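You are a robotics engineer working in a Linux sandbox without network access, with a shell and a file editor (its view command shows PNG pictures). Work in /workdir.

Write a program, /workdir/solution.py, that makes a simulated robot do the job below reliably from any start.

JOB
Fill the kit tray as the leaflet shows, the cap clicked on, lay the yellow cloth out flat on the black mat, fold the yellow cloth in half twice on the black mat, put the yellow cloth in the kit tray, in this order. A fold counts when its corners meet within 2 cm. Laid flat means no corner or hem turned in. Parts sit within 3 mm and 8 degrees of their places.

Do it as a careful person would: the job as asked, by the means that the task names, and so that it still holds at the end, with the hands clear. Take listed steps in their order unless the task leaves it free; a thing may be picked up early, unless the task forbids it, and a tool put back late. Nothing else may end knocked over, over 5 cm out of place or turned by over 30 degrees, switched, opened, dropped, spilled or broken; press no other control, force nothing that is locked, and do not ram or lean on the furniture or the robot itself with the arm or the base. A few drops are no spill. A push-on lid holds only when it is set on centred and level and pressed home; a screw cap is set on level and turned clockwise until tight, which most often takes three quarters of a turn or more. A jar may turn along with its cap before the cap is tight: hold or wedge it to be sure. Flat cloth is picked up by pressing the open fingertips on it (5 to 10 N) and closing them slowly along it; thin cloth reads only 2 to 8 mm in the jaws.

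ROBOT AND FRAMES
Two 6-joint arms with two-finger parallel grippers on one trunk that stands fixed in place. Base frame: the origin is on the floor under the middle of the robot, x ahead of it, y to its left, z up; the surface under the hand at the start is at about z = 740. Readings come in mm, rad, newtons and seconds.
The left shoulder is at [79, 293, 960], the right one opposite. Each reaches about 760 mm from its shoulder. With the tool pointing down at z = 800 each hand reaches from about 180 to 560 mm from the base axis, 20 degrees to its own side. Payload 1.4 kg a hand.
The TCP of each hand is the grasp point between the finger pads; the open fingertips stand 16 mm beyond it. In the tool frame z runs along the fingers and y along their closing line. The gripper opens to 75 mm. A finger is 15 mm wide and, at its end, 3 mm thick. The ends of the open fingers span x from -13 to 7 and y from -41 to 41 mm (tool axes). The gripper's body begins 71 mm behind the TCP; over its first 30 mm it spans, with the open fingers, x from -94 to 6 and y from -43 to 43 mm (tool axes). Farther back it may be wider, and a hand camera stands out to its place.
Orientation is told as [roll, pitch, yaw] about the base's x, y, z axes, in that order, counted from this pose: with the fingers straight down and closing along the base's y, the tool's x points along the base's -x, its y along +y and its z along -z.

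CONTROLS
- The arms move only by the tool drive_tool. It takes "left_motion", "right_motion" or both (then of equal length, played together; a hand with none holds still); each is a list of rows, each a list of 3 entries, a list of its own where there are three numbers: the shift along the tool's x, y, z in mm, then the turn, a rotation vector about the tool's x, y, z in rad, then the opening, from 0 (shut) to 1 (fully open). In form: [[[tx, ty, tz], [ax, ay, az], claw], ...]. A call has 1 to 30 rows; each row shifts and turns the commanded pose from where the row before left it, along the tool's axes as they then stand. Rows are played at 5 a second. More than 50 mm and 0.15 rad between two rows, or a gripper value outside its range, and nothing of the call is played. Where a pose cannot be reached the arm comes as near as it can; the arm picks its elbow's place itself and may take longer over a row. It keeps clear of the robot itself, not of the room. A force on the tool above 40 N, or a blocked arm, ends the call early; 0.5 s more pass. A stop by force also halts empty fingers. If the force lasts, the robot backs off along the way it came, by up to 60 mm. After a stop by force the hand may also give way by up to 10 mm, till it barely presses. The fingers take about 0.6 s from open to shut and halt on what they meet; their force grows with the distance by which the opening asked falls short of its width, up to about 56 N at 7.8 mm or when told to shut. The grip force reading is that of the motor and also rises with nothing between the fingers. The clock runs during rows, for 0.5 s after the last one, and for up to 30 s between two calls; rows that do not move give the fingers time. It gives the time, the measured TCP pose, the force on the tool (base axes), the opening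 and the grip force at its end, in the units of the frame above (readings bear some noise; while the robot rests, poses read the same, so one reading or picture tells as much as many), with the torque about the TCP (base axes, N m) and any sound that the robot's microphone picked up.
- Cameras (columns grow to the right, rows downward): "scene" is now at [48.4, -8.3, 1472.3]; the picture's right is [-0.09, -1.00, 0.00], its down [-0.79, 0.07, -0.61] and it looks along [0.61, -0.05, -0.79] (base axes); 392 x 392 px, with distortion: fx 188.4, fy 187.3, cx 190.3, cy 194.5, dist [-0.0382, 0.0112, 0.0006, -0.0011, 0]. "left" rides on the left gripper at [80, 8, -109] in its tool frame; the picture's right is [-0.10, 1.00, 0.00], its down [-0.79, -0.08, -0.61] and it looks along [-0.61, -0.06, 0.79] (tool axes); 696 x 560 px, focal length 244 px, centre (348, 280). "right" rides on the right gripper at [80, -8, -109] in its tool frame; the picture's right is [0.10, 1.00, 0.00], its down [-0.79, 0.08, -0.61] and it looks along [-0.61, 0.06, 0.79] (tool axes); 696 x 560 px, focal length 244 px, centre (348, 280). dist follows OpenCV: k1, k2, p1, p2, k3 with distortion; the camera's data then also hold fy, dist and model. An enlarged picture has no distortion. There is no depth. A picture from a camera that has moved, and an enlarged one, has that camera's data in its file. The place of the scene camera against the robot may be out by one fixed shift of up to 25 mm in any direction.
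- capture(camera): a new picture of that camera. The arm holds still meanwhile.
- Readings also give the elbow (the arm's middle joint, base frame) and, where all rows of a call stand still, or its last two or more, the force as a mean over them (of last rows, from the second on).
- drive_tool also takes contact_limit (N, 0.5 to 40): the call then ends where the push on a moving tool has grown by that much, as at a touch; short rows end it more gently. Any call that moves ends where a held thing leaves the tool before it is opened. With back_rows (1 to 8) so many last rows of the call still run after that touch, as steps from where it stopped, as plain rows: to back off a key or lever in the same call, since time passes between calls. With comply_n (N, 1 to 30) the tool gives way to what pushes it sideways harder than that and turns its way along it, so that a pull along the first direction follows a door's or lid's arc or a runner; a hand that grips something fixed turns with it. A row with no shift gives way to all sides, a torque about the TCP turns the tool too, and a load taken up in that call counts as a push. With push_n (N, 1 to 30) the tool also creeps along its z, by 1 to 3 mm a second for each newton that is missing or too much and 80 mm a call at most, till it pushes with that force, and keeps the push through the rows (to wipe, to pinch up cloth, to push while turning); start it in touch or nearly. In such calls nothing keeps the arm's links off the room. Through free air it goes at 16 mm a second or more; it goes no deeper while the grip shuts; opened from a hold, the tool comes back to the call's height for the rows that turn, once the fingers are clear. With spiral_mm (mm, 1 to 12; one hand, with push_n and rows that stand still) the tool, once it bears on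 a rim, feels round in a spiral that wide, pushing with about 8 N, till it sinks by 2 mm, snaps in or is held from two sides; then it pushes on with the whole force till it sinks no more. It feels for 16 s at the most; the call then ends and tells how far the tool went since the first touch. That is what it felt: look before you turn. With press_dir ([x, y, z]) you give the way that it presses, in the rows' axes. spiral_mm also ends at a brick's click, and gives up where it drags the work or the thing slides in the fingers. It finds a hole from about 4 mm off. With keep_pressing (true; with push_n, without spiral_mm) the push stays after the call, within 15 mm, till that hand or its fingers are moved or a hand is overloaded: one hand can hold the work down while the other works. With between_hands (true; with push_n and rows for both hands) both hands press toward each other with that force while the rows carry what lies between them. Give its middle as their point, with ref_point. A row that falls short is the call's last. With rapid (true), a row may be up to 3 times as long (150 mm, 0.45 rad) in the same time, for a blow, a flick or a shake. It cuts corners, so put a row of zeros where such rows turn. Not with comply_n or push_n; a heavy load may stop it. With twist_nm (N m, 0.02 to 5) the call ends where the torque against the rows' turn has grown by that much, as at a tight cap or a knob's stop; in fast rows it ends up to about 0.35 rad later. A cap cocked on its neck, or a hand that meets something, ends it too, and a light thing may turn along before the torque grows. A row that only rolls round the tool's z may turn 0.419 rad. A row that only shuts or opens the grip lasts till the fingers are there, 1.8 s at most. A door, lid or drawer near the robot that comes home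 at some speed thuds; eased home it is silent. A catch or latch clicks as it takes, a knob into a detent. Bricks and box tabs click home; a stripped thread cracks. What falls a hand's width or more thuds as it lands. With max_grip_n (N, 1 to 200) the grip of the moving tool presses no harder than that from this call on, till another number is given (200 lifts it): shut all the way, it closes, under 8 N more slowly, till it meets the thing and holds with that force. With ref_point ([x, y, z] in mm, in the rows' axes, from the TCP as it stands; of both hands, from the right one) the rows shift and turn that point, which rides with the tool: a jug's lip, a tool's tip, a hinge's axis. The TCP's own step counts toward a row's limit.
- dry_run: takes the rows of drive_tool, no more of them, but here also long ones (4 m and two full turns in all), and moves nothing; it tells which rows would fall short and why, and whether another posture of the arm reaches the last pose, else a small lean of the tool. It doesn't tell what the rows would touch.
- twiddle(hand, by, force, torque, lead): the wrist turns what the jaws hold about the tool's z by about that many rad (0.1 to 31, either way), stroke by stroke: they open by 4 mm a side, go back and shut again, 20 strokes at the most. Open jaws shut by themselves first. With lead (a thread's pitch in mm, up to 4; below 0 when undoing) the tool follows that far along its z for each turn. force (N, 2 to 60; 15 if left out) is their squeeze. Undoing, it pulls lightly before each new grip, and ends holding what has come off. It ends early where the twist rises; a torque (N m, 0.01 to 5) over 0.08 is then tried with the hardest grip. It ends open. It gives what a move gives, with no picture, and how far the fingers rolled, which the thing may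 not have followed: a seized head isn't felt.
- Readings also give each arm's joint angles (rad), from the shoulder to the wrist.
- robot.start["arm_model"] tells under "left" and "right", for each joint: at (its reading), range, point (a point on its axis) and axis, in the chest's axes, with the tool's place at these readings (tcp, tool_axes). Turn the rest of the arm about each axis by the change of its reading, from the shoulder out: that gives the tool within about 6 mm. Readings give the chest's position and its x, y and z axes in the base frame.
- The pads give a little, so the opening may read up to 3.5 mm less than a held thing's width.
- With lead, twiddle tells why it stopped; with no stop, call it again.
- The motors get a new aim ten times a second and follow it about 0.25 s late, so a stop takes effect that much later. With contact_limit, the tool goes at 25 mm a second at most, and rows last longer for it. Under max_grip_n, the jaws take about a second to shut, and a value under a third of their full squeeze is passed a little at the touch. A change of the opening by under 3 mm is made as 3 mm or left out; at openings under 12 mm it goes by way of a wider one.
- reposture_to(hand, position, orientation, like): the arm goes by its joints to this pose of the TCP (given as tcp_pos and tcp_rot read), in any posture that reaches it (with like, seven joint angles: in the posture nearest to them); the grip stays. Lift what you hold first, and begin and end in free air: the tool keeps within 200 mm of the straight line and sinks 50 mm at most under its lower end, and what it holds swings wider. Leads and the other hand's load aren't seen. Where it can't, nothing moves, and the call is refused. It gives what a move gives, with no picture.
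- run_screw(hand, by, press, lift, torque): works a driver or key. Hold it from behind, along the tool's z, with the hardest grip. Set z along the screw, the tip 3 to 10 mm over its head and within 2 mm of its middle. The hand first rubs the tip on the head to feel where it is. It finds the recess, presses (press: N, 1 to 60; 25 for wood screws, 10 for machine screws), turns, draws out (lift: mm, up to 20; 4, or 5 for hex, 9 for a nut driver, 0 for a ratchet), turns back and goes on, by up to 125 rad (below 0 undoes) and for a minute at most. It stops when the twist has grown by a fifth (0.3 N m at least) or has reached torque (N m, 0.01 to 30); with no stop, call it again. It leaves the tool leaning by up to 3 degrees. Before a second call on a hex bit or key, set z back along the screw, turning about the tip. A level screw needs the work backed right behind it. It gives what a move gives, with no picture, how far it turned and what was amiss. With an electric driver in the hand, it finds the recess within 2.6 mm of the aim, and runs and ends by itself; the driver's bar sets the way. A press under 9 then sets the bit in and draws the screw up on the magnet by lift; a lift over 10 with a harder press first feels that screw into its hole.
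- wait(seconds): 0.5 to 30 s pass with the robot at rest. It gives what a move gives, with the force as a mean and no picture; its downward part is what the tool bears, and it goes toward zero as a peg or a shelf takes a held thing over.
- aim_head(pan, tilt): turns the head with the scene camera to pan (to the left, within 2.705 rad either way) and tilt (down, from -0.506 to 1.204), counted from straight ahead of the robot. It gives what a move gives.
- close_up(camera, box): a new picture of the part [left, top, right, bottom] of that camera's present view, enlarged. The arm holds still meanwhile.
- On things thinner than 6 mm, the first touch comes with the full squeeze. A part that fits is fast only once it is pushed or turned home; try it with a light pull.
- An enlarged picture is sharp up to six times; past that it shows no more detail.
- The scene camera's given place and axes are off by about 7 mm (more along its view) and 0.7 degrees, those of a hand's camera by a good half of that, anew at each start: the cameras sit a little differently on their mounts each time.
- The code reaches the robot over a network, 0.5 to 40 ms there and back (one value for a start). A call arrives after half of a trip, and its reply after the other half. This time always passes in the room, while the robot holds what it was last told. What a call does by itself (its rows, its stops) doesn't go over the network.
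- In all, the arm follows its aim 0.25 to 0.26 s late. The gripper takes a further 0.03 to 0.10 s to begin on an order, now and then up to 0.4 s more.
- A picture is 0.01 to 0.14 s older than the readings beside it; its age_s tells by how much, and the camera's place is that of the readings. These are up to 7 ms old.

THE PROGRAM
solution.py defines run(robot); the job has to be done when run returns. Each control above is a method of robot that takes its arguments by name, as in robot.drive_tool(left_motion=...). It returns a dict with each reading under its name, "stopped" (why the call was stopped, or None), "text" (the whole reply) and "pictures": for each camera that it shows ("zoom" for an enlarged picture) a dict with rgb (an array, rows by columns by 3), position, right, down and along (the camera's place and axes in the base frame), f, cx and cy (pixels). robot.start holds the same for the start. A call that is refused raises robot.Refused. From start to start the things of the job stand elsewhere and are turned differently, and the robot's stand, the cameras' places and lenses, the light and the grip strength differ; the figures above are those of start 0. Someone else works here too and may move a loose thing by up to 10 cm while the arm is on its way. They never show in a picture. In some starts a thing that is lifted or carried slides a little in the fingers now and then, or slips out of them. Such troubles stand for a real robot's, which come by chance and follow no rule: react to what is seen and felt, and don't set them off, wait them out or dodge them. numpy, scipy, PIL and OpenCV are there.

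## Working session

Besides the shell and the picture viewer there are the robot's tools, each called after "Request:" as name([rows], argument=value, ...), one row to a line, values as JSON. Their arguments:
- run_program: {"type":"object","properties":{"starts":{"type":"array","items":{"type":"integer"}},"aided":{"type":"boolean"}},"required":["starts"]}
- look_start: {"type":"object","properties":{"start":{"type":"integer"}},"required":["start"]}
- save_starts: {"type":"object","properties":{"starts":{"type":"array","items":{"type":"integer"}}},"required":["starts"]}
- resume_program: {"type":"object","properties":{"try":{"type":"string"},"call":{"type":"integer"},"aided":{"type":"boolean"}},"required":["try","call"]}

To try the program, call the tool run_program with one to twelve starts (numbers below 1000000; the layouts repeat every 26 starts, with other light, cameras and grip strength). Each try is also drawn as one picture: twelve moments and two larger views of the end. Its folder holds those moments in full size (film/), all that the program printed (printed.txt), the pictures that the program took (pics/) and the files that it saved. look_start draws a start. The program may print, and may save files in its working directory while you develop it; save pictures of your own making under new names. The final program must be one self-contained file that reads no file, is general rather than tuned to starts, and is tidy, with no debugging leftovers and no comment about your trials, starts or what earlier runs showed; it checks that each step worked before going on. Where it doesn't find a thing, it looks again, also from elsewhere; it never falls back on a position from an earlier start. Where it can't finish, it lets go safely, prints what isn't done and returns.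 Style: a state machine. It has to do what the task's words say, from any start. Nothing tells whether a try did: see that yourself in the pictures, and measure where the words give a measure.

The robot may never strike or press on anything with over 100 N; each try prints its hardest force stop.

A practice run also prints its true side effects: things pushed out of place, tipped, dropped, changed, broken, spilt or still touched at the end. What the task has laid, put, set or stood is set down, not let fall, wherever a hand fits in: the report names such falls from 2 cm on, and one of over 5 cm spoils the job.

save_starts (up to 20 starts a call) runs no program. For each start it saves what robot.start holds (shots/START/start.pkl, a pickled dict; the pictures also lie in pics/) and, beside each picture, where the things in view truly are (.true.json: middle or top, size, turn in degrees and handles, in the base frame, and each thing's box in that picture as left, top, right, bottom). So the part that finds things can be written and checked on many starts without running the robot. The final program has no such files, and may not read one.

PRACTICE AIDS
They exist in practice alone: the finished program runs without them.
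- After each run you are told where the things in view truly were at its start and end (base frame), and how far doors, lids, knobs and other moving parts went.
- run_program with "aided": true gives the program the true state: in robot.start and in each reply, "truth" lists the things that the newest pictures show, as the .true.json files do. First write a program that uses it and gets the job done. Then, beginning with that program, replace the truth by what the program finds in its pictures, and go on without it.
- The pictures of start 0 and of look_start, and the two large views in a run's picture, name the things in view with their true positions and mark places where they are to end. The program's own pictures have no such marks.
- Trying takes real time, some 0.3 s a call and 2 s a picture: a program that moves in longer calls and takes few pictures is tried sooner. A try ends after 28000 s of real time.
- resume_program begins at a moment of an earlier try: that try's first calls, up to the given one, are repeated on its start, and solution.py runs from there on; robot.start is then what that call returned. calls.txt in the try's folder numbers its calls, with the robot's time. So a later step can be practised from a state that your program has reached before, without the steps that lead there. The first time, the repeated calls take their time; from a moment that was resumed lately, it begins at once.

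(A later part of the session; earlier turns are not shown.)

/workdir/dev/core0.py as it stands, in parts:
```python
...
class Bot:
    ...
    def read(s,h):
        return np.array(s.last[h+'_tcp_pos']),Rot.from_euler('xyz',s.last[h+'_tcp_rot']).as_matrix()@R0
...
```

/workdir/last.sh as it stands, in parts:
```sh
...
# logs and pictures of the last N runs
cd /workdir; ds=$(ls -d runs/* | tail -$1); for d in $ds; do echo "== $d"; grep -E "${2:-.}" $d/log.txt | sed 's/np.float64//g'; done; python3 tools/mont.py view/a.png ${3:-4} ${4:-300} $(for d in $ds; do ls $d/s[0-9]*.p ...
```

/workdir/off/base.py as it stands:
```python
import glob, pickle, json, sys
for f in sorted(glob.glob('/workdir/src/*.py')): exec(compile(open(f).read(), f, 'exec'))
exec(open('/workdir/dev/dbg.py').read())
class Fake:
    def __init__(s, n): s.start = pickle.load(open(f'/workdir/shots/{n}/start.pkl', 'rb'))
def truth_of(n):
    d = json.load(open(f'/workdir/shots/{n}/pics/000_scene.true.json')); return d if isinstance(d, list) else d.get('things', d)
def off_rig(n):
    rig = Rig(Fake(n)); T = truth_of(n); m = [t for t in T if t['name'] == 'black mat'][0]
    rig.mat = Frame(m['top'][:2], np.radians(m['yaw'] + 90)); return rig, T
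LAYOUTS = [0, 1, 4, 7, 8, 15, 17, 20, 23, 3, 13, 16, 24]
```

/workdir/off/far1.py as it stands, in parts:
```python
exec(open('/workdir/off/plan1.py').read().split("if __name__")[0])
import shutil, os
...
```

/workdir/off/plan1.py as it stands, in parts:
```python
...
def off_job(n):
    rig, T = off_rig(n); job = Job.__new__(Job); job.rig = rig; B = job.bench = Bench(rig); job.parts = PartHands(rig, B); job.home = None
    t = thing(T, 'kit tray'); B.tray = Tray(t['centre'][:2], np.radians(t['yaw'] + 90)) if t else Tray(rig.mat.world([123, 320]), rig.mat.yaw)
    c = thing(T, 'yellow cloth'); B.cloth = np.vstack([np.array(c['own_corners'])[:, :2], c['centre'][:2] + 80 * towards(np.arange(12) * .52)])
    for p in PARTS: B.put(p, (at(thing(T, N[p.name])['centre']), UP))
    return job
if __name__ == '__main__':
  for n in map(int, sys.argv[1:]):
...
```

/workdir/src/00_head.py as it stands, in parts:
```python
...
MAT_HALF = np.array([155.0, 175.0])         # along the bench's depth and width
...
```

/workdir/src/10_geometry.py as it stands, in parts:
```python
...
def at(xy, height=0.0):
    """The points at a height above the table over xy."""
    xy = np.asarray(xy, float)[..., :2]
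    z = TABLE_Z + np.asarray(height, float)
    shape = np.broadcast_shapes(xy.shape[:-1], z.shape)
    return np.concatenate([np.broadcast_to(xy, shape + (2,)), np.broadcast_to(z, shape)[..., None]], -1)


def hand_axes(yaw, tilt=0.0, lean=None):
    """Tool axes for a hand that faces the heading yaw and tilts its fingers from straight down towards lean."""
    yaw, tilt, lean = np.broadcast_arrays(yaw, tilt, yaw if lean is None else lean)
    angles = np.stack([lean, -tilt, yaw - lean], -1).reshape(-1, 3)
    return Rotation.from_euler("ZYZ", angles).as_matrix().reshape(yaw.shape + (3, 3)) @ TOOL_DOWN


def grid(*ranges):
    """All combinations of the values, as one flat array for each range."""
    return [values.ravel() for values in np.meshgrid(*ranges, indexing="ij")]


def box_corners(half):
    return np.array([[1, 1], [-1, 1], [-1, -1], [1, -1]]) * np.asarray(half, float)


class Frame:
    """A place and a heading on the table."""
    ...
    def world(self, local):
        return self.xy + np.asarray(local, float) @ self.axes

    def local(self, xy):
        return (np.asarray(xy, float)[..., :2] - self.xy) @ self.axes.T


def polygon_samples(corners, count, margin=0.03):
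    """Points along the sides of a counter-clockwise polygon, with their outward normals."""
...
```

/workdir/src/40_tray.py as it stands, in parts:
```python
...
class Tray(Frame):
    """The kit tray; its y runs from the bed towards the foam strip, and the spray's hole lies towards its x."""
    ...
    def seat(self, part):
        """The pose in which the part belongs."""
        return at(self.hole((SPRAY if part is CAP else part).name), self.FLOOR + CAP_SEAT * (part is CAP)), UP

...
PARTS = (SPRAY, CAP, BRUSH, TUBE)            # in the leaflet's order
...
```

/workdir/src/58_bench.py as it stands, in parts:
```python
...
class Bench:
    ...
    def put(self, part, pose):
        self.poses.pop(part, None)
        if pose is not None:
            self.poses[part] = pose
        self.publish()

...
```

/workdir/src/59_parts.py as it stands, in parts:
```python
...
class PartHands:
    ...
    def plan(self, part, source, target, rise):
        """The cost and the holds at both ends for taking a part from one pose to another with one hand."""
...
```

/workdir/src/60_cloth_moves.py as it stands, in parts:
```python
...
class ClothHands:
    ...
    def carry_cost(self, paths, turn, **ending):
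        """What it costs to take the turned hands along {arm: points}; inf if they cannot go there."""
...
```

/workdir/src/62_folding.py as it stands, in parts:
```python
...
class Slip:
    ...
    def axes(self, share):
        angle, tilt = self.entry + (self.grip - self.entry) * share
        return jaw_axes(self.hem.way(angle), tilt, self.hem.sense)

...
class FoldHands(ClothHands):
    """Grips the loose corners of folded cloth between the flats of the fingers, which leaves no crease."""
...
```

View /workdir/view/a.png

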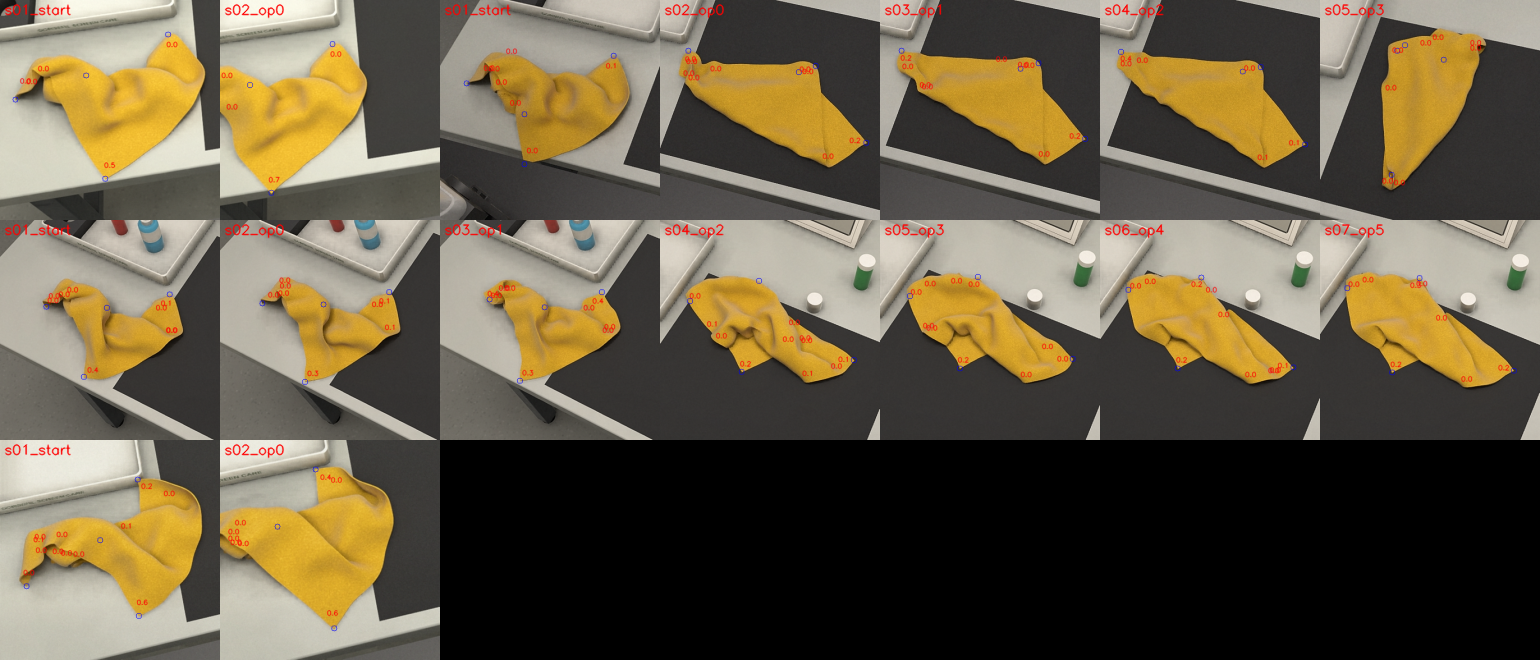

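```bash
cd /workdir; cat src/62_folding.py; cat dev/c7.py; cat off/feas2.py
```

```text
# ---------------------------------------------------------------- gripping folded cloth by its faces

JAW_GAP = 28.0
STRIP_HALF = np.array([63.0, 125.0])
PAD_HALF = np.array([63.0, 63.0])
STRIP_BITE = np.array([20.0, 36.0])         # the lower fingertip's aim: in from the hem, back from its loose corners
PAD_BITE = np.array([31.0, 24.0])


def jaw_axes(way, tilt, sense):
    """Axes of a hand whose fingers lean towards the heading way, one finger above the other."""
    return hand_axes(way + sense * np.pi / 2, tilt, way)


def jaw_tcp(xy, height, axes, gap=JAW_GAP):
    """The TCP that puts the tip of the lower finger at this place."""
    return tcp_for(at(xy, height), axes) + axes[..., 1] * np.sign(axes[..., 2:, 1]) * (gap / 2 + 3)


def jaw_tip(arm):
    position, axes = arm.pose
    return position - jaw_tcp([0, 0], -TABLE_Z, axes, arm.gap)


class Hem:
    """An open edge of folded cloth, from the end of the fold to the loose corners; width is the cloth's, across it.

    A finger that has slipped under the fold can run along it and so get under all layers at the corners."""

    def __init__(self, folded, loose, inward, width):
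        self.folded, self.loose, self.inward, self.width = folded, loose, inward, width
        self.sense = np.sign(cross2(inward, loose - folded))
        self.along = left_of(inward) * self.sense
        self.door = folded + inward * 22

    def spot(self, bite):
        return self.loose + self.inward * bite[0] - self.along * bite[1]

    def way(self, angle):
        """The heading that is turned by this angle from along the hem towards the cloth."""
        return heading(self.along) - self.sense * angle


def hem_of(corners, folded, loose):
    """The hem between two of a four-sided cloth's corners."""
    across = corners[(2 * folded - loose) % 4] - corners[folded], corners[(2 * loose - folded) % 4] - corners[loose]
    return Hem(corners[folded], corners[loose], unit(across[0] + across[1]), norm(across[1]))


def strip_hems(side):
    """The hems at the two ends of a strip whose loose edges lie to this side of its frame's x."""
    return ((1, 0), (2, 3)) if side > 0 else ((0, 1), (3, 2))


class Slip:
    """How one hand gets to grip a hem near its loose corners while the other pins the cloth down."""

    def __init__(self, arm, hem, spot, entry, grip, cost):
        self.arm, self.hem, self.spot, self.entry, self.grip, self.cost = arm, hem, spot, entry, grip, cost
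        self.pin = self.poses = self.exit = None

    def axes(self, share):
        angle, tilt = self.entry + (self.grip - self.entry) * share
        return jaw_axes(self.hem.way(angle), tilt, self.hem.sense)

    def doorstep(self, depth):
        return self.hem.door + towards(self.hem.way(self.entry[0])) * depth

    def turned(self, turn, tilt, twist):
        """The hand's axes when the gripped corners have been turned over, like a page, by this angle."""
        way = self.hem.way(self.grip[0])
        bend = (np.pi / 2 - tilt) * np.cos(turn)
        return (rot_z(twist) @ rot(np.r_[left_of(self.hem.inward), 0] * turn) @ rot(np.r_[left_of(towards(way)), 0] * bend)
                @ jaw_axes(way, np.pi / 2, self.hem.sense))


class FoldHands(ClothHands):
    """Grips the loose corners of folded cloth between the flats of the fingers, which leaves no crease."""

    def cheapest(self, arm, axes, cost, stations, **options):
        """The index of the cheapest axes that allow the lower fingertip at each (xy, height, gap), or None."""
        good = np.all([self.rig.allows(arm, jaw_tcp(xy, height, axes, gap), axes, 0.13, 8, skim=14, **options)
                       for xy, height, gap in stations], 0) & (cost < np.inf)
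        return np.flatnonzero(good)[cost[good].argmin()] if good.any() else None

    def slip_plans(self, arm, hem, bite):
        """Ways for a hand to grip a hem near its loose corners."""
        angle, tilt = grid(np.arange(0.5, 1.01, 0.1), [0.85, 0.9])
        cost = 3 * (angle - 0.7) ** 2 + 2 * (0.9 - tilt)
        before, spot = hem.door - towards(hem.way(angle)) * 15, hem.spot(bite)
        i = self.cheapest(arm, jaw_axes(hem.way(angle), tilt, hem.sense), cost,
                          [(before, 0, JAW_GAP), (before, 50, JAW_GAP), (hem.door + hem.along * 12, 0, JAW_GAP)])
        if i is None:
            return
        entry, entry_cost = np.array([angle[i], tilt[i]]), cost[i]
        angle, tilt = grid(np.arange(0.6, 1.11, 0.1), [0.7, 0.8, 0.9])
        cost = entry_cost + 2 * (angle - 0.8) ** 2 + (0.9 - tilt)
        while (i := self.cheapest(arm, jaw_axes(hem.way(angle), tilt, hem.sense), cost,
                                  [(spot, 0, JAW_GAP), (spot, 5, 3), (spot, 50, 3)])) is not None:
            yield Slip(arm, hem, spot, entry, np.array([angle[i], tilt[i]]), cost[i])
            cost = np.where(angle < angle[i], cost, np.inf)

    def plan_page(self, plan):
        """Add the poses that turn the gripped end over, like a page, on to the other end; True if there are any."""
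        hem, start = plan.hem, plan.spot
        end = start + hem.inward * (hem.width - 2 * STRIP_BITE[0] - self.SHORT) + hem.along * self.ALONG
        tilt, twist = grid(np.arange(0.4, 0.91, 0.1), np.arange(-3, 4) * 0.1)
        cost = 0.6 * np.abs(0.8 - tilt) + 8 * twist ** 2
        way = hem.way(-plan.grip[0]) + twist
        out = end + hem.inward * 22 - towards(way) * 8
        i = self.cheapest(plan.arm, jaw_axes(way, tilt, -hem.sense), cost,
                          [(end + hem.inward * 10, 10, 3), (end, 45, 3), (out, 10, 25), (out, 40, 25)])
        if i is None:
            return False
        plan.poses, plan.exit, plan.cost = [], np.r_[out[i] - end, 3], plan.cost + cost[i]
        for turn in np.linspace(0, np.pi, 11)[1:]:
            share = (1 - np.cos(turn)) / 2
            axes = plan.turned(turn, plan.grip[1] if turn < np.pi / 2 else tilt[i], twist[i] * share)
            tip = at(start + (end - start) * share, 14 + self.ARC * np.sin(turn))
            plan.poses.append((tip - axes @ [-3.0, 0.0, TIP], axes))
        return self.rig.allows(plan.arm, *map(np.array, zip(*plan.poses)), 0.1, 8, skim=14).all()

    SHORT, ALONG, ARC = 6.0, 6.0, 95.0

    def plan_delivery(self, plan, pad, bed):
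        """Add the poses that lay the gripped pad in the bed, its far corner first; True if there are any."""
        quarter, skew, twist, tilt = grid(np.arange(4), np.arange(-3, 4) * 0.1, np.arange(-2, 3) * 0.15, np.arange(0.3, 0.91, 0.15))
        cost = 3 * skew ** 2 + 3 * twist ** 2 + 0.5 * np.abs(tilt - 0.65)
        turn = bed.yaw + quarter * np.pi / 2 + skew - pad.yaw
        ahead = towards(heading(pad.xy - plan.spot) + turn)
        end = bed.xy - ahead * (norm(pad.xy - plan.spot) - 2)
        way = plan.hem.way(plan.grip[0]) + turn + twist
        axes = jaw_axes(way, tilt, plan.hem.sense)
        path = [(end + ahead * forward, height, 3) for forward, height in ((75, 185), (75, 135), (35, 55), (0, 16))]
        i = self.cheapest(plan.arm, axes, cost, path + [(end, 16, 20), (end - towards(way) * 20, 45, 20)], ignore=("bed",))
        if i is None:
            return False
        plan.poses = [(jaw_tcp(xy[i], height, axes[i], 3), axes[i]) for xy, height, _ in path]
        plan.exit, plan.cost = np.r_[-towards(way[i]) * 26, 20], plan.cost + cost[i]
        return True

    def plan_pin(self, plan):
        """Find where and how the other hand can press the cloth down, close to the fold's end; True if it can."""
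        rig, hem, arm, other = self.rig, plan.hem, plan.arm, self.rig.other(plan.arm)
        stations = [(plan.doorstep(-20), 50, 0), (plan.doorstep(14), 0, 0)]
        stations += [(hem.door + (plan.spot - hem.door) * share, 0, 1) for share in (0.4, 0.7, 1)]
        passing = [arm.balls(arm.rough_joints(jaw_tcp(xy, height, plan.axes(share)), plan.axes(share))[0], JAW_GAP)
                   for xy, height, share in stations]
        passing = np.vstack([centres for centres, _ in passing]), np.hstack([radii for _, radii in passing])
        hand = other.hand_balls(0)
        for depth in (65, 75, 85, 100):
            xy = hem.folded + hem.inward * depth + hem.along * 16
            out = heading(xy - other.base)
            swing, tilt, lean = grid(np.arange(-4, 5) * 0.4, np.arange(0, 0.91, 0.15), np.arange(-3, 4) * 0.4)
            axes = hand_axes(out + swing, tilt, out + lean)
            good = np.all([rig.allows(other, tcp_for(at(xy, h), axes), axes, skim=8) for h in (0, 62)], 0)
            joints = other.rough_joints(tcp_for(at(xy), axes), axes)[0]
            centres = tcp_for(at(xy), axes)[:, None] + hand[:, :3] @ np.swapaxes(axes, -1, -2)
            good &= (norm(centres[:, :, None] - passing[0]) - hand[:, 3:] - passing[1]).min((1, 2)) > 10
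            for i in sorted(np.flatnonzero(good), key=(tilt + 0.1 * swing ** 2).__getitem__)[:25]:
                if ball_gap(other.balls(joints[i], 0), passing) > 10:
                    plan.pin, plan.cost = (xy, axes[i]), plan.cost + (depth - 65) / 60
                    return True
        return False

    def best_slip(self, corners, hems, bed=None):
        """The cheapest way to grip by one of the hems (pairs of corner numbers) and fold, or lay in the bed; or None."""
        plans = []
        pad = Frame(corners.mean(0), heading(corners[0] - corners[1] + corners[3] - corners[2]))
        for ends, arm in itertools.product(hems, self.rig.arms):
            hem = hem_of(corners, *ends)
            if bed is None:
                plans += [plan for plan in self.slip_plans(arm, hem, STRIP_BITE) if self.plan_page(plan)]
            else:
                plans += [plan for plan in itertools.islice(self.slip_plans(arm, hem, PAD_BITE), 1)
                          if self.plan_delivery(plan, pad, bed)]
        return next((plan for plan in sorted(plans, key=lambda plan: plan.cost)[:4] if self.plan_pin(plan)), None)

    def best_place(self, frame, half, turns, worth, pace=200.0):
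        """Of the places on the mat for a cloth of this half size, the best as (place, plan), or None.

        worth(place, limit) gives (cost, plan) or None; a shift by pace from frame counts as a cost of 1."""
        mat, places, best = self.rig.mat, [], (3.0, None)
        for x, y, turn in zip(*grid(np.arange(-80, 81, 20), np.arange(-100, 101, 20), turns)):
            place = Frame(mat.world([x, y]), frame.yaw + turn)
            if (np.abs(mat.local(place.world(box_corners(half)))) < MAT_HALF - 5).all():
                places.append(((norm(place.xy - frame.xy) + 100 * abs(turn)) / pace, place))
        for effort, place in sorted(places, key=lambda place: place[0]):
            if effort > best[0] - 0.1:
                break
            found = worth(place, best[0] - effort)
            if found is not None and effort + found[0] < best[0]:
                best = (effort + found[0], (place, found[1]))
        return best[1]

    def plan_shove(self, frame, half, hems, bed=None):
        """The place and the shove that bring folded cloth to where it can be gripped well, or None."""
        left, right = self.rig.arms
        grips = [{left: [0, 95], right: [0, -95]}] * (bed is None) + [{left: [0, 0]}, {right: [0, 0]}]

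        def worth(place, limit):
            plan = self.best_slip(place.world(box_corners(half)), hems, bed)
            if plan is None or 2 * plan.cost > limit:
                return None
            shove = next(filter(None, (self.shift_plan(frame, place, grip) for grip in grips)), None)
            return shove and (2 * plan.cost, shove)

        turns = np.arange(-4, 5) * 0.2 if bed is None else np.arange(-9, 10) * 0.25
        return self.best_place(frame, half, turns, worth, 300.0)

    def plan_halving(self, corners):
        """How two hands pinch the flat cloth on its middle line and lay it down doubled, or None.

        Gives the spots, the postures, the turn, the paths, the strip's place and the side that its hems lie to."""
        left, right = self.rig.arms
        middles, pinches = (corners + np.roll(corners, -1, 0)) / 2, []
        for i in range(4):
            line = unit(middles[i] - middles[i - 2])
            spots = {left: middles[i] - line * 12, right: middles[i - 2] + line * 12}
            plan = self.plan(spots, dict.fromkeys(spots, left_of(line)))
            if plan is not None:
                pinches.append((plan[0], spots, plan[1], Frame(corners.mean(0), heading(line) - np.pi / 2)))
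        for _, spots, ways, frame in sorted(pinches, key=lambda pinch: pinch[0]):
            self.adopt(ways)
            span = norm(spots[left] - spots[right]) / 2 - 1
            for side in (1, -1):
                def worth(place, limit):
                    fold = self.best_slip(place.world(box_corners(STRIP_HALF)), strip_hems(side))
                    cost = 0.8 if fold is None else min(fold.cost, 0.8)
                    paths = {arm: [at(place.world([side * (back - STRIP_HALF[0]), arm.side * span]), height)
                                   for back, height in ((165, 140), (150, 105), (50, 30), (0, 6))] for arm in spots}
                    if cost < limit:
                        return cost + self.carry_cost(paths, place.yaw - frame.yaw, trail=side * place.axes[0]), paths

                found = self.best_place(frame, STRIP_HALF, np.arange(-4, 5) * 0.2, worth, 400.0)
                if found is not None:
                    return spots, ways, found[0].yaw - frame.yaw, found[1], found[0], side
        return None

    def halve(self, spots, ways, turn, paths, place, side):
        """Make the first fold; False if the cloth was not caught."""
        self.approach(spots, ways, 44)
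        if not self.pinch(spots, 44):
            self.spread({arm: left_of(place.axes[1]) for arm in spots}, 20)
            return False
        self.carry({arm: [self.tip(arm) + UP * 130, path[0]] for arm, path in paths.items()}, turn)
        self.carry({arm: path[1:] for arm, path in paths.items()}, trail=side * place.axes[0])
        self.withdraw(*spots)
        return True

    def shift_plan(self, start, end, grips):
        """Tracks and axes for sliding the cloth from one frame to another by fingertips at {arm: point in it}."""
        turn = wrap(end.yaw - start.yaw)
        shares = np.linspace(0, 1, int(max(abs(turn) / 0.09, norm(end.xy - start.xy) / 12)) + 2)
        frames = [Frame(start.xy + (end.xy - start.xy) * share, start.yaw + turn * share) for share in shares]
        tracks = {arm: np.array([frame.world(point) for frame in frames]) for arm, point in grips.items()}
        plan = self.shove_plan(tracks, turn)
        return plan and (tracks, plan[1])

    def skim(self, arm, stations, rows):
        """Take the lower fingertip through (xy, height, axes), a few at a time, holding it to its line.

        A fingertip that touches the mat digs in, so it is raised a little whenever it does."""
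        lead, first, raised = np.zeros(3), 0, 0.0
        while first < len(stations):
            part = stations[first:first + rows]
            path = self.rig.joint_path(arm, [(jaw_tcp(xy, height + raised, axes) + lead, axes) for xy, height, axes in part])
            if self.rig.play({arm: path}, contact_limit=16):
                lead = lead + np.clip(0.6 * (at(part[-1][0], part[-1][1] + raised) - jaw_tip(arm)), -1.5, 1.5)
                first, raised = first + rows, raised + 0.7 * (arm.force[2] > 8)
            else:
                raised += 1.0
                self.rig.shift(arm, UP * 2)
            if raised > 4:
                raise Trouble("a finger stuck on the mat")

    def slip(self, plan, clearance=2.5):
        """Grip the hem's loose corners; gives the jaws' gap."""
        rig, arm, hem = self.rig, plan.arm, plan.hem
        other, (spot, upright) = rig.other(arm), plan.pin
        self.approach({other: spot}, {other: (0, 0, upright)}, 0)
        self.hover({other: spot}, 25)
        rig.settle(other, within=3)
        self.hover({other: spot}, 4, step=7)
        self.slide({other: (spot, spot)}, 6, rows=2)

        axes, outside, inside = plan.axes(0), plan.doorstep(-20), plan.doorstep(14)
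        above, near, touch = rig.joint_path(arm, [(jaw_tcp(outside, height, axes), axes) for height in (50, 12, 0)])
        rig.swing({arm: above}, claws={arm: JAW_GAP / FULL_GAP})
        rig.play({arm: [(above + near) / 2, near]})
        rig.settle(arm)
        rig.play({arm: [(near + touch) / 2, touch] + [touch + arm.give(touch, -UP * 5)] * 2})
        floor = jaw_tip(arm)[2] - TABLE_Z
        heights = floor + clearance + np.array([2.5, 2, 1, 0.5, 0, 0, 0, 0, 0, 0.5, 1, 1])
        self.skim(arm, [(xy, height, axes) for xy, height in zip(np.linspace(outside, inside, 12), heights)], 2)
        drift = hem.inward * ((plan.spot - inside) @ hem.inward)
        self.skim(arm, [(inside + (plan.spot - inside - drift) * share + drift * min(3 * share, 1), floor + 3.5,
                         plan.axes(min(3 * share, 1))) for share in np.linspace(0, 1, 13)[1:]], 4)
        axes, gaps = plan.axes(1), np.r_[np.linspace(JAW_GAP, 3, 6), 3, 3]
        shutting = rig.joint_path(arm, [(jaw_tcp(plan.spot, floor + 4, axes, gap), axes) for gap in gaps])
        rig.play({arm: shutting}, {arm: (gaps - 3) / FULL_GAP})
        self.hover({other: spot}, 6)
        rig.shift(other, unit(np.r_[unit(other.goal[0] - arm.goal[0] - 150 * (upright - axes)[:, 2])[:2], 1]) * 60)
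        rig.park(other)
        return arm.gap

    def slip_out(self, plan):
        """Open the jaws and draw the lower finger out from under the cloth."""
        position, axes = plan.arm.goal
        position = position + axes[:, 1] * np.sign(axes[2, 1]) * 8
        self.rig.line(plan.arm, (position, axes), claw=20 / FULL_GAP, step=4)
        self.rig.line(plan.arm, (position + plan.exit, axes), (position + plan.exit + UP * 30, axes), step=8)
def register(x, filled=False):
    rig = x.rig; M = rig.mat; t = thing(x.T, 'kit tray', 'top')
    x.tray = Tray(Frame(x.W(t['top'])[:2], np.radians(t['yaw'] + 90)).world([0, 31]), np.radians(t['yaw'] + 90)) if t else Tray(M.world([123, 320]), M.yaw)
    rig.obstacles.update(x.tray.obstacles(filled))
def sheet(x, yaw, name, h=3, pts=None):
    rig = x.rig; v = rig.scene_view(at(rig.mat.world(box_corners(MAT_HALF + 10))) if pts is None else pts); S = Sheet(cloth_outline(v, h), yaw); C = x.cloth(name)
    x.n += 1; im = v.rgb[..., ::-1].astype(np.uint8).copy()
    for c in C: cv2.circle(im, tuple(int(k) for k in v.project(c)), 4, (255, 0, 0), 1)
    cv2.imwrite(f's{x.n:02d}_{name}.png', im); log('  S', S.corners.round().tolist(), S.sides.round(), 'call', x.robot.n); mism(x, C, towards(yaw)); return S
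def show(plan): log('plan', plan.arm.name, plan.branch, plan.hem.folded.round(), plan.hem.loose.round(), plan.entry, plan.grip, round(plan.cost, 2), 'pin', ((plan.pin[0] - plan.hem.folded) @ plan.hem.inward).round())
def fold2(x, hems=((1, 0), (2, 3)), **kw):
    rig = x.rig; H = x.H = FoldHands(rig); H.__dict__.update(kw); register(x); S = sheet(x, 0, 'strip')
    plan = H.best_slip(S.corners, hems); show(plan); a = plan.arm; hem = plan.hem
    log('gap', H.slip(plan, 2.2)); rig.line(a, *plan.poses); rig.settle(a); mism(x, x.cloth('over'), hem.inward); H.slip_out(plan); rig.park(a); sheet(x, S.frame.yaw, 'pad', 5)
def deliver(x, hems=((1, 0), (3, 0))):
    rig = x.rig; H = x.H = FoldHands(rig); register(x, True); S = sheet(x, 0, 'pad', 5)
    plan = H.best_slip(S.corners, hems, x.tray.bed)
    if plan is None:
        best = (9, None); t = time.time()
        for effort, place in H.places(S.frame, S.half, np.arange(-10, 11) * .16):
            if effort > best[0]: break
            p = H.best_slip(place.world(box_corners(S.half)), hems, x.tray.bed)
            for a in rig.arms if p and effort + 2 * p.cost < best[0] else ():
                sh = H.shift_plan(S.frame, place, {a: [0, 0]})
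                if sh: best = (effort + 2 * p.cost, place, sh, p.cost)
        log('place', best[0], best[1].xy, best[1].yaw, best[3], time.time() - t); H.shove(*best[2]); rig.park(*rig.arms); S = sheet(x, best[1].yaw, 'shoved', 5); log('place got', S.frame.xy, S.frame.yaw)
        plan = H.best_slip(S.corners, hems, x.tray.bed)
    show(plan); a = plan.arm
    log('gap', H.slip(plan, 2.2)); C = x.cloth('gripped'); log('  from tip', (C - jaw_tip(a)).round().tolist()); x.hsnap(a, 'gripped')
    p, R = a.goal; rig.line(a, (p + UP * 50, R)); rig.swing({a: rig.joint_path(a, plan.poses[:1])[0]}); x.hsnap(a, 'hang'); x.snap('hang')
    rig.line(a, *plan.poses[1:], step=12); rig.settle(a); x.hsnap(a, 'laid'); mism(x, x.cloth('laid'), towards(0)); H.slip_out(plan); rig.shift(a, UP * 70); rig.park(a)
    S = sheet(x, 0, 'in', 9, at(x.tray.world(box_corners([120, 150])))); log('bed', x.tray.bed.local(S.corners).round().tolist())
def top(x, back=28, op=60, push=8, diag=False, rel='spread', edge=2):
    rig = x.rig; H = x.H = FoldHands(rig); register(x, False); S = sheet(x, 0, 'pad', 5); a = rig.left; rig.obstacles = {}
    n = unit(S.corners[2] - S.corners[0]) if diag else -left_of(unit(S.edges[edge])); p = S.centre + n * back
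    plan = H.plan({a: p}, {a: n}); H.approach({a: p}, plan[1], op); H.pinch({a: p}, op, push); log('gap', a.gap, H.yaw[a])
    bed = x.tray.bed; turn = wrap(bed.yaw - S.frame.yaw); u = rot_z(turn)[:2, :2] @ n; end = bed.xy + u * (back - (op / 2 - 5 if rel == 'spread' else 0)); L = (88 if diag else 63) + back - op / 2 + 20
    P = lambda k, h: at(end - u * k, h)
    H.carry({a: [H.tip(a) + UP * (L + 50), P(L, L + 50)]}, turn); mism(x, x.cloth('hang'), u); x.hsnap(a, 'hang'); x.snap('hang')
    H.carry({a: [P(L, L + 10), P(L * .35, L * .35), P(0, 16)]}, level=True); x.hsnap(a, 'laid'); mism(x, x.cloth('laid'), u)
    global TABLE_Z; TABLE_Z += 6
    if rel == 'spread': H.spread({a: u}, op - 10)
    else: H.let_go(a, opening=30)
    TABLE_Z -= 6; rig.shift(a, UP * 70); rig.park(a)
    S = sheet(x, 0, 'in', 9, at(x.tray.world(box_corners([120, 150])))); log('bed', x.tray.bed.local(S.corners).round().tolist())
import sys, time; sys.path.insert(0,'off')
from base import *
for n in LAYOUTS:
    rig, T = off_rig(n); M = rig.mat; H = FoldHands(rig); l, r = rig.arms; t0 = time.time()
    rig.obstacles['tray'] = (Frame(M.world([123, 320]), M.yaw), np.array([95, 125.]), 30)
    rig.obstacles['parts'] = (Frame(M.world([123, 412]), M.yaw), np.array([80, 20.]), 105)
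    res = {}
    for deg in range(-45, 76, 15):
        b = towards(np.radians(deg)); e = left_of(b)
        for loc in itertools.product(np.arange(-90, 91, 30), np.arange(-100, 101, 25)):
            c = M.world(loc); fl, nl, nr, fr = Frame(c, np.radians(deg)).world(box_corners([63, 125]))
            if (np.abs(M.local(np.array([fl, nl, nr, fr]))) > MAT_HALF - 3).any(): continue
            lay = []
            for a in (l, r):
                R = jaw_axes(np.radians(deg), .72, np.array([1, -1])); p = c - b * 45 + e * a.side * 113
                lay.append(np.all([rig.allows(a, tcp_for(at(p - b * k, h), R), R, .16, 8, skim=14) for k, h in ((0, 6), (25, 25), (25, 70))], 0).any() and H.plan({a: c + b * 80 + e * a.side * 113}, {a: b}, .3) is not None)
            key = 'L' if all(lay) else '-'
            for a, hem, pad in ((r, Hem(nr, fr, e, 250), Hem(nl, fl, -e, 125)), (l, Hem(nl, fl, -e, 250), None)):
                p = H.slip_plan(a, hem, hem.sense, True)
                if p and H.plan_pin(p):
                    key += a.name[0]
                    if pad:
                        ps = [q for q in (H.slip_plan(l, pad, br) for br in (1, -1)) if q and H.plan_pin(q)]
                        if ps: key += 'T'
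            res.setdefault(deg, []).append(key)
    print(n, M.xy, round(time.time() - t0), {d: {k: v.count(k) for k in set(v) if len(k) > 1} for d, v in res.items()})
```

```bash
cd /workdir; cat > off/lane1.py <<'E'
exec(open('/workdir/off/plan1.py').read().split("if __name__")[0])
for n in map(int, sys.argv[1:]):
    job = off_job(n); rig, B = job.rig, job.bench; M = rig.mat; l, r = rig.arms; H = FoldHands(rig); t0 = time.time()
    for p in PARTS: B.put(p, B.seat(p))
    res = []
    for yaw in [M.yaw + k * np.pi / 2 + d for k in (-1, 0, 1) for d in (0, -.17, .17)]:
        if abs(yaw) > 1.1: continue
        for a in rig.arms: H.yaw[a], H.axes[a] = yaw, hand_axes(yaw, .3)
        for x, y in zip(*grid([-25, 0, 25], [-45, -20, 0, 20, 45])):
            P = Frame(M.world([x, y]), yaw); pts = polygon_samples(P.world(box_corners([125, 125])), 6, 0)[0]
            if (np.abs(M.local(P.world(box_corners([125, 125])))) > MAT_HALF - 4).any() or (np.abs(B.tray.local(pts)) < Tray.HALF + 8).all(-1).any(): continue
            for sense in (1, -1):
                for run in (330, 275):
                    paths = {a: [at(P.world([sense * (116 - b), a.side * 76]), h) for b, h in ((run, 290), (run - 10, 240), (50, 40), (0, 10))] for a in rig.arms}
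                    if min(p[0][0] for p in paths.values()) < 200: continue
                    c = H.carry_cost(paths, 0., level=True)
                    if c < np.inf:
                        mids = {a: P.world([0, a.side * 113]) for a in rig.arms}; hp = H.plan(mids, dict.fromkeys(mids, P.axes[0]))
                        res.append((round(c, 2), round(np.degrees(yaw)), int(x), int(y), sense, run, hp and round(hp[0], 2))); break
    print(n, M.xy, len(res), round(time.time() - t0))
    for key in sorted({(t[1], t[4]) for t in res}):
        sub = sorted(t for t in res if (t[1], t[4]) == key); print('    ', len(sub), str(sub[:2]).replace('np.float64', ''))
E
(python3 off/lane1.py 0 1 17 23 8 20 > /tmp/a.txt &  python3 off/lane1.py 3 13 16 24 19 7 > /tmp/b.txt; wait); cat /tmp/a.txt /tmp/b.txt
```

```text
0 [ 422. -135.] 41 2
     3 [((0.22), -10, 0, 20, -1, 330, (0.31)), ((0.23), -10, 0, 0, -1, 330, (0.31))]
     3 [((0.01), -10, 0, 20, 1, 275, (0.31)), ((0.02), -10, 0, 0, 1, 275, (0.31))]
     15 [((0.17), 0, -25, 45, -1, 330, (0.34)), ((0.17), 0, 0, 45, -1, 330, (0.31))]
     14 [((0.01), 0, -25, 20, 1, 275, (0.31)), ((0.01), 0, -25, 45, 1, 275, (0.34))]
     3 [((0.16), 10, 0, 20, -1, 330, (0.34)), ((0.18), 10, 0, -20, -1, 330, (0.31))]
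     3 [((0.02), 10, 0, 20, 1, 275, (0.34)), ((0.03), 10, 0, 0, 1, 275, (0.33))]
1 [372.  65.] 37 2
     3 [((0.15), -10, 0, -20, -1, 330, (0.33)), ((0.15), -10, 0, 0, -1, 330, (0.34))]
     3 [((0.08), -10, 0, -20, 1, 275, (0.33)), ((0.08), -10, 0, 0, 1, 275, (0.34))]
     15 [((0.15), 0, 0, -45, -1, 330, (0.31)), ((0.15), 0, 0, -20, -1, 330, (0.32))]
     10 [((0.01), 0, 25, -45, 1, 275, (0.33)), ((0.01), 0, 25, -20, 1, 275, (0.33))]
     3 [((0.16), 10, 0, -20, -1, 330, (0.32)), ((0.17), 10, 0, 0, -1, 330, (0.32))]
     3 [((0.01), 10, 0, -20, 1, 275, (0.32)), ((0.01), 10, 0, 0, 1, 275, (0.32))]
17 [372. 215.] 21 1
     3 [((0.2), -10, 0, -20, -1, 330, (0.26)), ((0.21), -10, 0, 0, -1, 330, (0.25))]
     15 [((0.2), 0, 0, -45, -1, 330, (0.33)), ((0.22), 0, 25, -45, -1, 330, (0.34))]
     3 [((0.28), 10, 0, -20, -1, 330, (0.33)), ((0.31), 10, 0, 0, -1, 330, (0.37))]
23 [ 472. -185.] 37 2
     3 [((0.31), -10, 0, -20, -1, 275, None), ((0.45), -10, 0, 20, -1, 330, (0.52))]
     1 [((0.14), -10, 0, 20, 1, 330, (0.52))]
     15 [((0.25), 0, -25, 45, -1, 330, (0.34)), ((0.29), 0, -25, 20, -1, 330, (0.37))]
     12 [((0.04), 0, -25, 20, 1, 275, (0.37)), ((0.04), 0, 0, 45, 1, 330, (0.39))]
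     3 [((0.32), 10, 0, 20, -1, 330, (0.36)), ((0.33), 10, 0, 0, -1, 330, (0.36))]
     3 [((0.11), 10, 0, 20, 1, 330, (0.36)), ((0.18), 10, 0, 0, 1, 330, (0.36))]
8 [ 422. -235.] 33 2
     3 [((0.3), -10, 0, -20, -1, 275, (0.59)), ((0.37), -10, 0, 20, -1, 330, (0.48))]
     2 [((0.16), -10, 0, 20, 1, 275, (0.48)), ((0.98), -10, 0, 0, 1, 275, (0.54))]
     15 [((0.25), 0, -25, 45, -1, 330, (0.35)), ((0.26), 0, 0, 45, -1, 330, (0.38))]
     7 [((0.15), 0, 25, 45, 1, 275, (0.43)), ((0.16), 0, 0, 45, 1, 275, (0.38))]
     3 [((0.25), 10, 0, 20, -1, 330, (0.31)), ((0.66), 10, 0, 0, -1, 330, (0.31))]
     3 [((0.16), 10, 0, 20, 1, 275, (0.31)), ((0.18), 10, 0, 0, 1, 275, (0.31))]
20 [472. -85.] 42 2
     3 [((0.29), -10, 0, 20, -1, 330, (0.32)), ((0.3), -10, 0, 0, -1, 330, (0.32))]
     3 [((0.02), -10, 0, 0, 1, 330, (0.32)), ((0.02), -10, 0, 20, 1, 330, (0.32))]
     15 [((0.2), 0, -25, 20, -1, 330, (0.31)), ((0.2), 0, -25, 45, -1, 330, (0.3))]
     15 [((0.01), 0, -25, 20, 1, 330, (0.31)), ((0.01), 0, -25, 45, 1, 330, (0.3))]
     3 [((0.24), 10, 0, 20, -1, 330, (0.33)), ((0.26), 10, 0, -20, -1, 330, (0.35))]
     3 [((0.01), 10, 0, 20, 1, 330, (0.33)), ((0.02), 10, 0, 0, 1, 330, (0.34))]
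3 [ 344. -182.] 38 2
     3 [((0.52), -55, 0, 20, -1, 330, None), ((0.56), -55, 0, 0, -1, 330, None)]
     1 [((0.07), -55, 0, 20, 1, 275, None)]
     12 [((0.24), -45, 25, 45, -1, 275, None), ((0.26), -45, 25, 20, -1, 275, None)]
     3 [((0.05), -45, 0, 45, 1, 275, None), ((0.06), -45, 25, 45, 1, 275, None)]
     3 [((0.34), -35, 0, 20, -1, 330, (0.35)), ((0.37), -35, 0, 0, -1, 330, (0.33))]
     3 [((0.14), 35, 0, 20, -1, 330, (0.16)), ((0.16), 35, 0, 0, -1, 330, (0.16))]
     9 [((0.11), 45, 0, 45, -1, 330, (0.15)), ((0.11), 45, 25, 20, -1, 330, (0.13))]
     3 [((0.11), 45, 0, 45, 1, 275, (0.15)), ((0.12), 45, 25, 45, 1, 275, (0.14))]
     1 [((0.23), 55, 0, 20, 1, 275, (0.21))]
13 [ 344. -111.] 41 2
     3 [((0.25), -55, 0, 20, -1, 330, (0.38)), ((0.28), -55, 0, 0, -1, 330, None)]
     1 [((0.07), -55, 0, 20, 1, 275, (0.38))]
     12 [((0.22), -45, -25, 45, -1, 330, (0.26)), ((0.22), -45, 0, 45, -1, 330, (0.26))]
     3 [((0.03), -45, 25, 45, 1, 275, (0.29)), ((0.04), -45, 0, 45, 1, 275, (0.26))]
     3 [((0.23), -35, 0, 20, -1, 330, (0.35)), ((0.26), -35, 0, 0, -1, 330, (0.34))]
     3 [((0.14), 35, 0, 20, -1, 330, (0.21)), ((0.16), 35, 0, 0, -1, 330, (0.2))]
     12 [((0.1), 45, 25, 20, -1, 330, (0.16)), ((0.1), 45, 25, 45, -1, 330, (0.17))]
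     3 [((0.06), 45, 0, 45, 1, 275, (0.18)), ((0.06), 45, 25, 45, 1, 275, (0.17))]
     1 [((0.11), 55, 0, 20, 1, 275, (0.23))]
16 [ 309. -146.] 9 1
     1 [((0.35), -55, 0, 20, -1, 330, None)]
     4 [((0.28), -45, 0, 45, -1, 330, (0.32)), ((0.3), -45, 25, 45, -1, 330, (0.3))]
     4 [((0.13), 45, 25, 45, -1, 330, (0.16)), ((0.15), 45, 0, 45, -1, 330, (0.25))]
24 [ 380. -146.] 67 3
     3 [((0.49), -55, 0, 20, -1, 330, None), ((0.5), -55, 0, 0, -1, 330, None)]
     3 [((0.07), -55, 0, -20, 1, 275, None), ((0.07), -55, 0, 0, 1, 275, None)]
     15 [((0.23), -45, 25, 20, -1, 275, None), ((0.23), -45, 25, 45, -1, 275, None)]
     9 [((0.03), -45, -25, 45, 1, 275, (0.29)), ((0.04), -45, -25, 20, 1, 275, (0.28))]
     3 [((0.29), -35, 0, 20, -1, 330, (0.32)), ((0.31), -35, 0, 0, -1, 330, (0.31))]
     2 [((0.04), -35, 0, 0, 1, 275, (0.31)), ((0.04), -35, 0, 20, 1, 275, (0.32))]
     3 [((0.12), 35, 0, 20, -1, 330, (0.18)), ((0.13), 35, 0, -20, -1, 330, (0.17))]
     2 [((0.04), 35, 0, 20, 1, 275, (0.18)), ((0.05), 35, 0, 0, 1, 275, (0.17))]
     15 [((0.1), 45, -25, 20, -1, 330, (0.16)), ((0.11), 45, -25, 45, -1, 330, (0.17))]
     9 [((0.06), 45, -25, 45, 1, 275, (0.17)), ((0.07), 45, -25, 20, 1, 275, (0.16))]
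     3 [((0.16), 55, 0, 0, 1, 275, (0.14)), ((0.19), 55, 0, -20, 1, 275, (0.21))]
19 [ 344. -111.] 41 2
     3 [((0.25), -55, 0, 20, -1, 330, (0.38)), ((0.28), -55, 0, 0, -1, 330, None)]
     1 [((0.07), -55, 0, 20, 1, 275, (0.38))]
     12 [((0.22), -45, -25, 45, -1, 330, (0.26)), ((0.22), -45, 0, 45, -1, 330, (0.26))]
     3 [((0.03), -45, 25, 45, 1, 275, (0.29)), ((0.04), -45, 0, 45, 1, 275, (0.26))]
     3 [((0.23), -35, 0, 20, -1, 330, (0.35)), ((0.26), -35, 0, 0, -1, 330, (0.34))]
     3 [((0.14), 35, 0, 20, -1, 330, (0.21)), ((0.16), 35, 0, 0, -1, 330, (0.2))]
     12 [((0.1), 45, 25, 20, -1, 330, (0.16)), ((0.11), 45, 25, 45, -1, 330, (0.17))]
     3 [((0.06), 45, 0, 45, 1, 275, (0.18)), ((0.06), 45, 25, 45, 1, 275, (0.17))]
     1 [((0.11), 55, 0, 20, 1, 275, (0.23))]
7 [ 372. -185.] 22 2
     3 [((0.24), -10, 0, 20, -1, 330, (0.31)), ((0.26), -10, 0, 0, -1, 330, (0.32))]
     15 [((0.18), 0, 0, 45, -1, 330, (0.31)), ((0.2), 0, 0, 20, -1, 330, (0.33))]
     1 [((0.03), 0, 25, 45, 1, 275, (0.32))]
     3 [((0.18), 10, 0, 20, -1, 330, (0.29)), ((0.2), 10, 0, 0, -1, 330, (0.27))]
```

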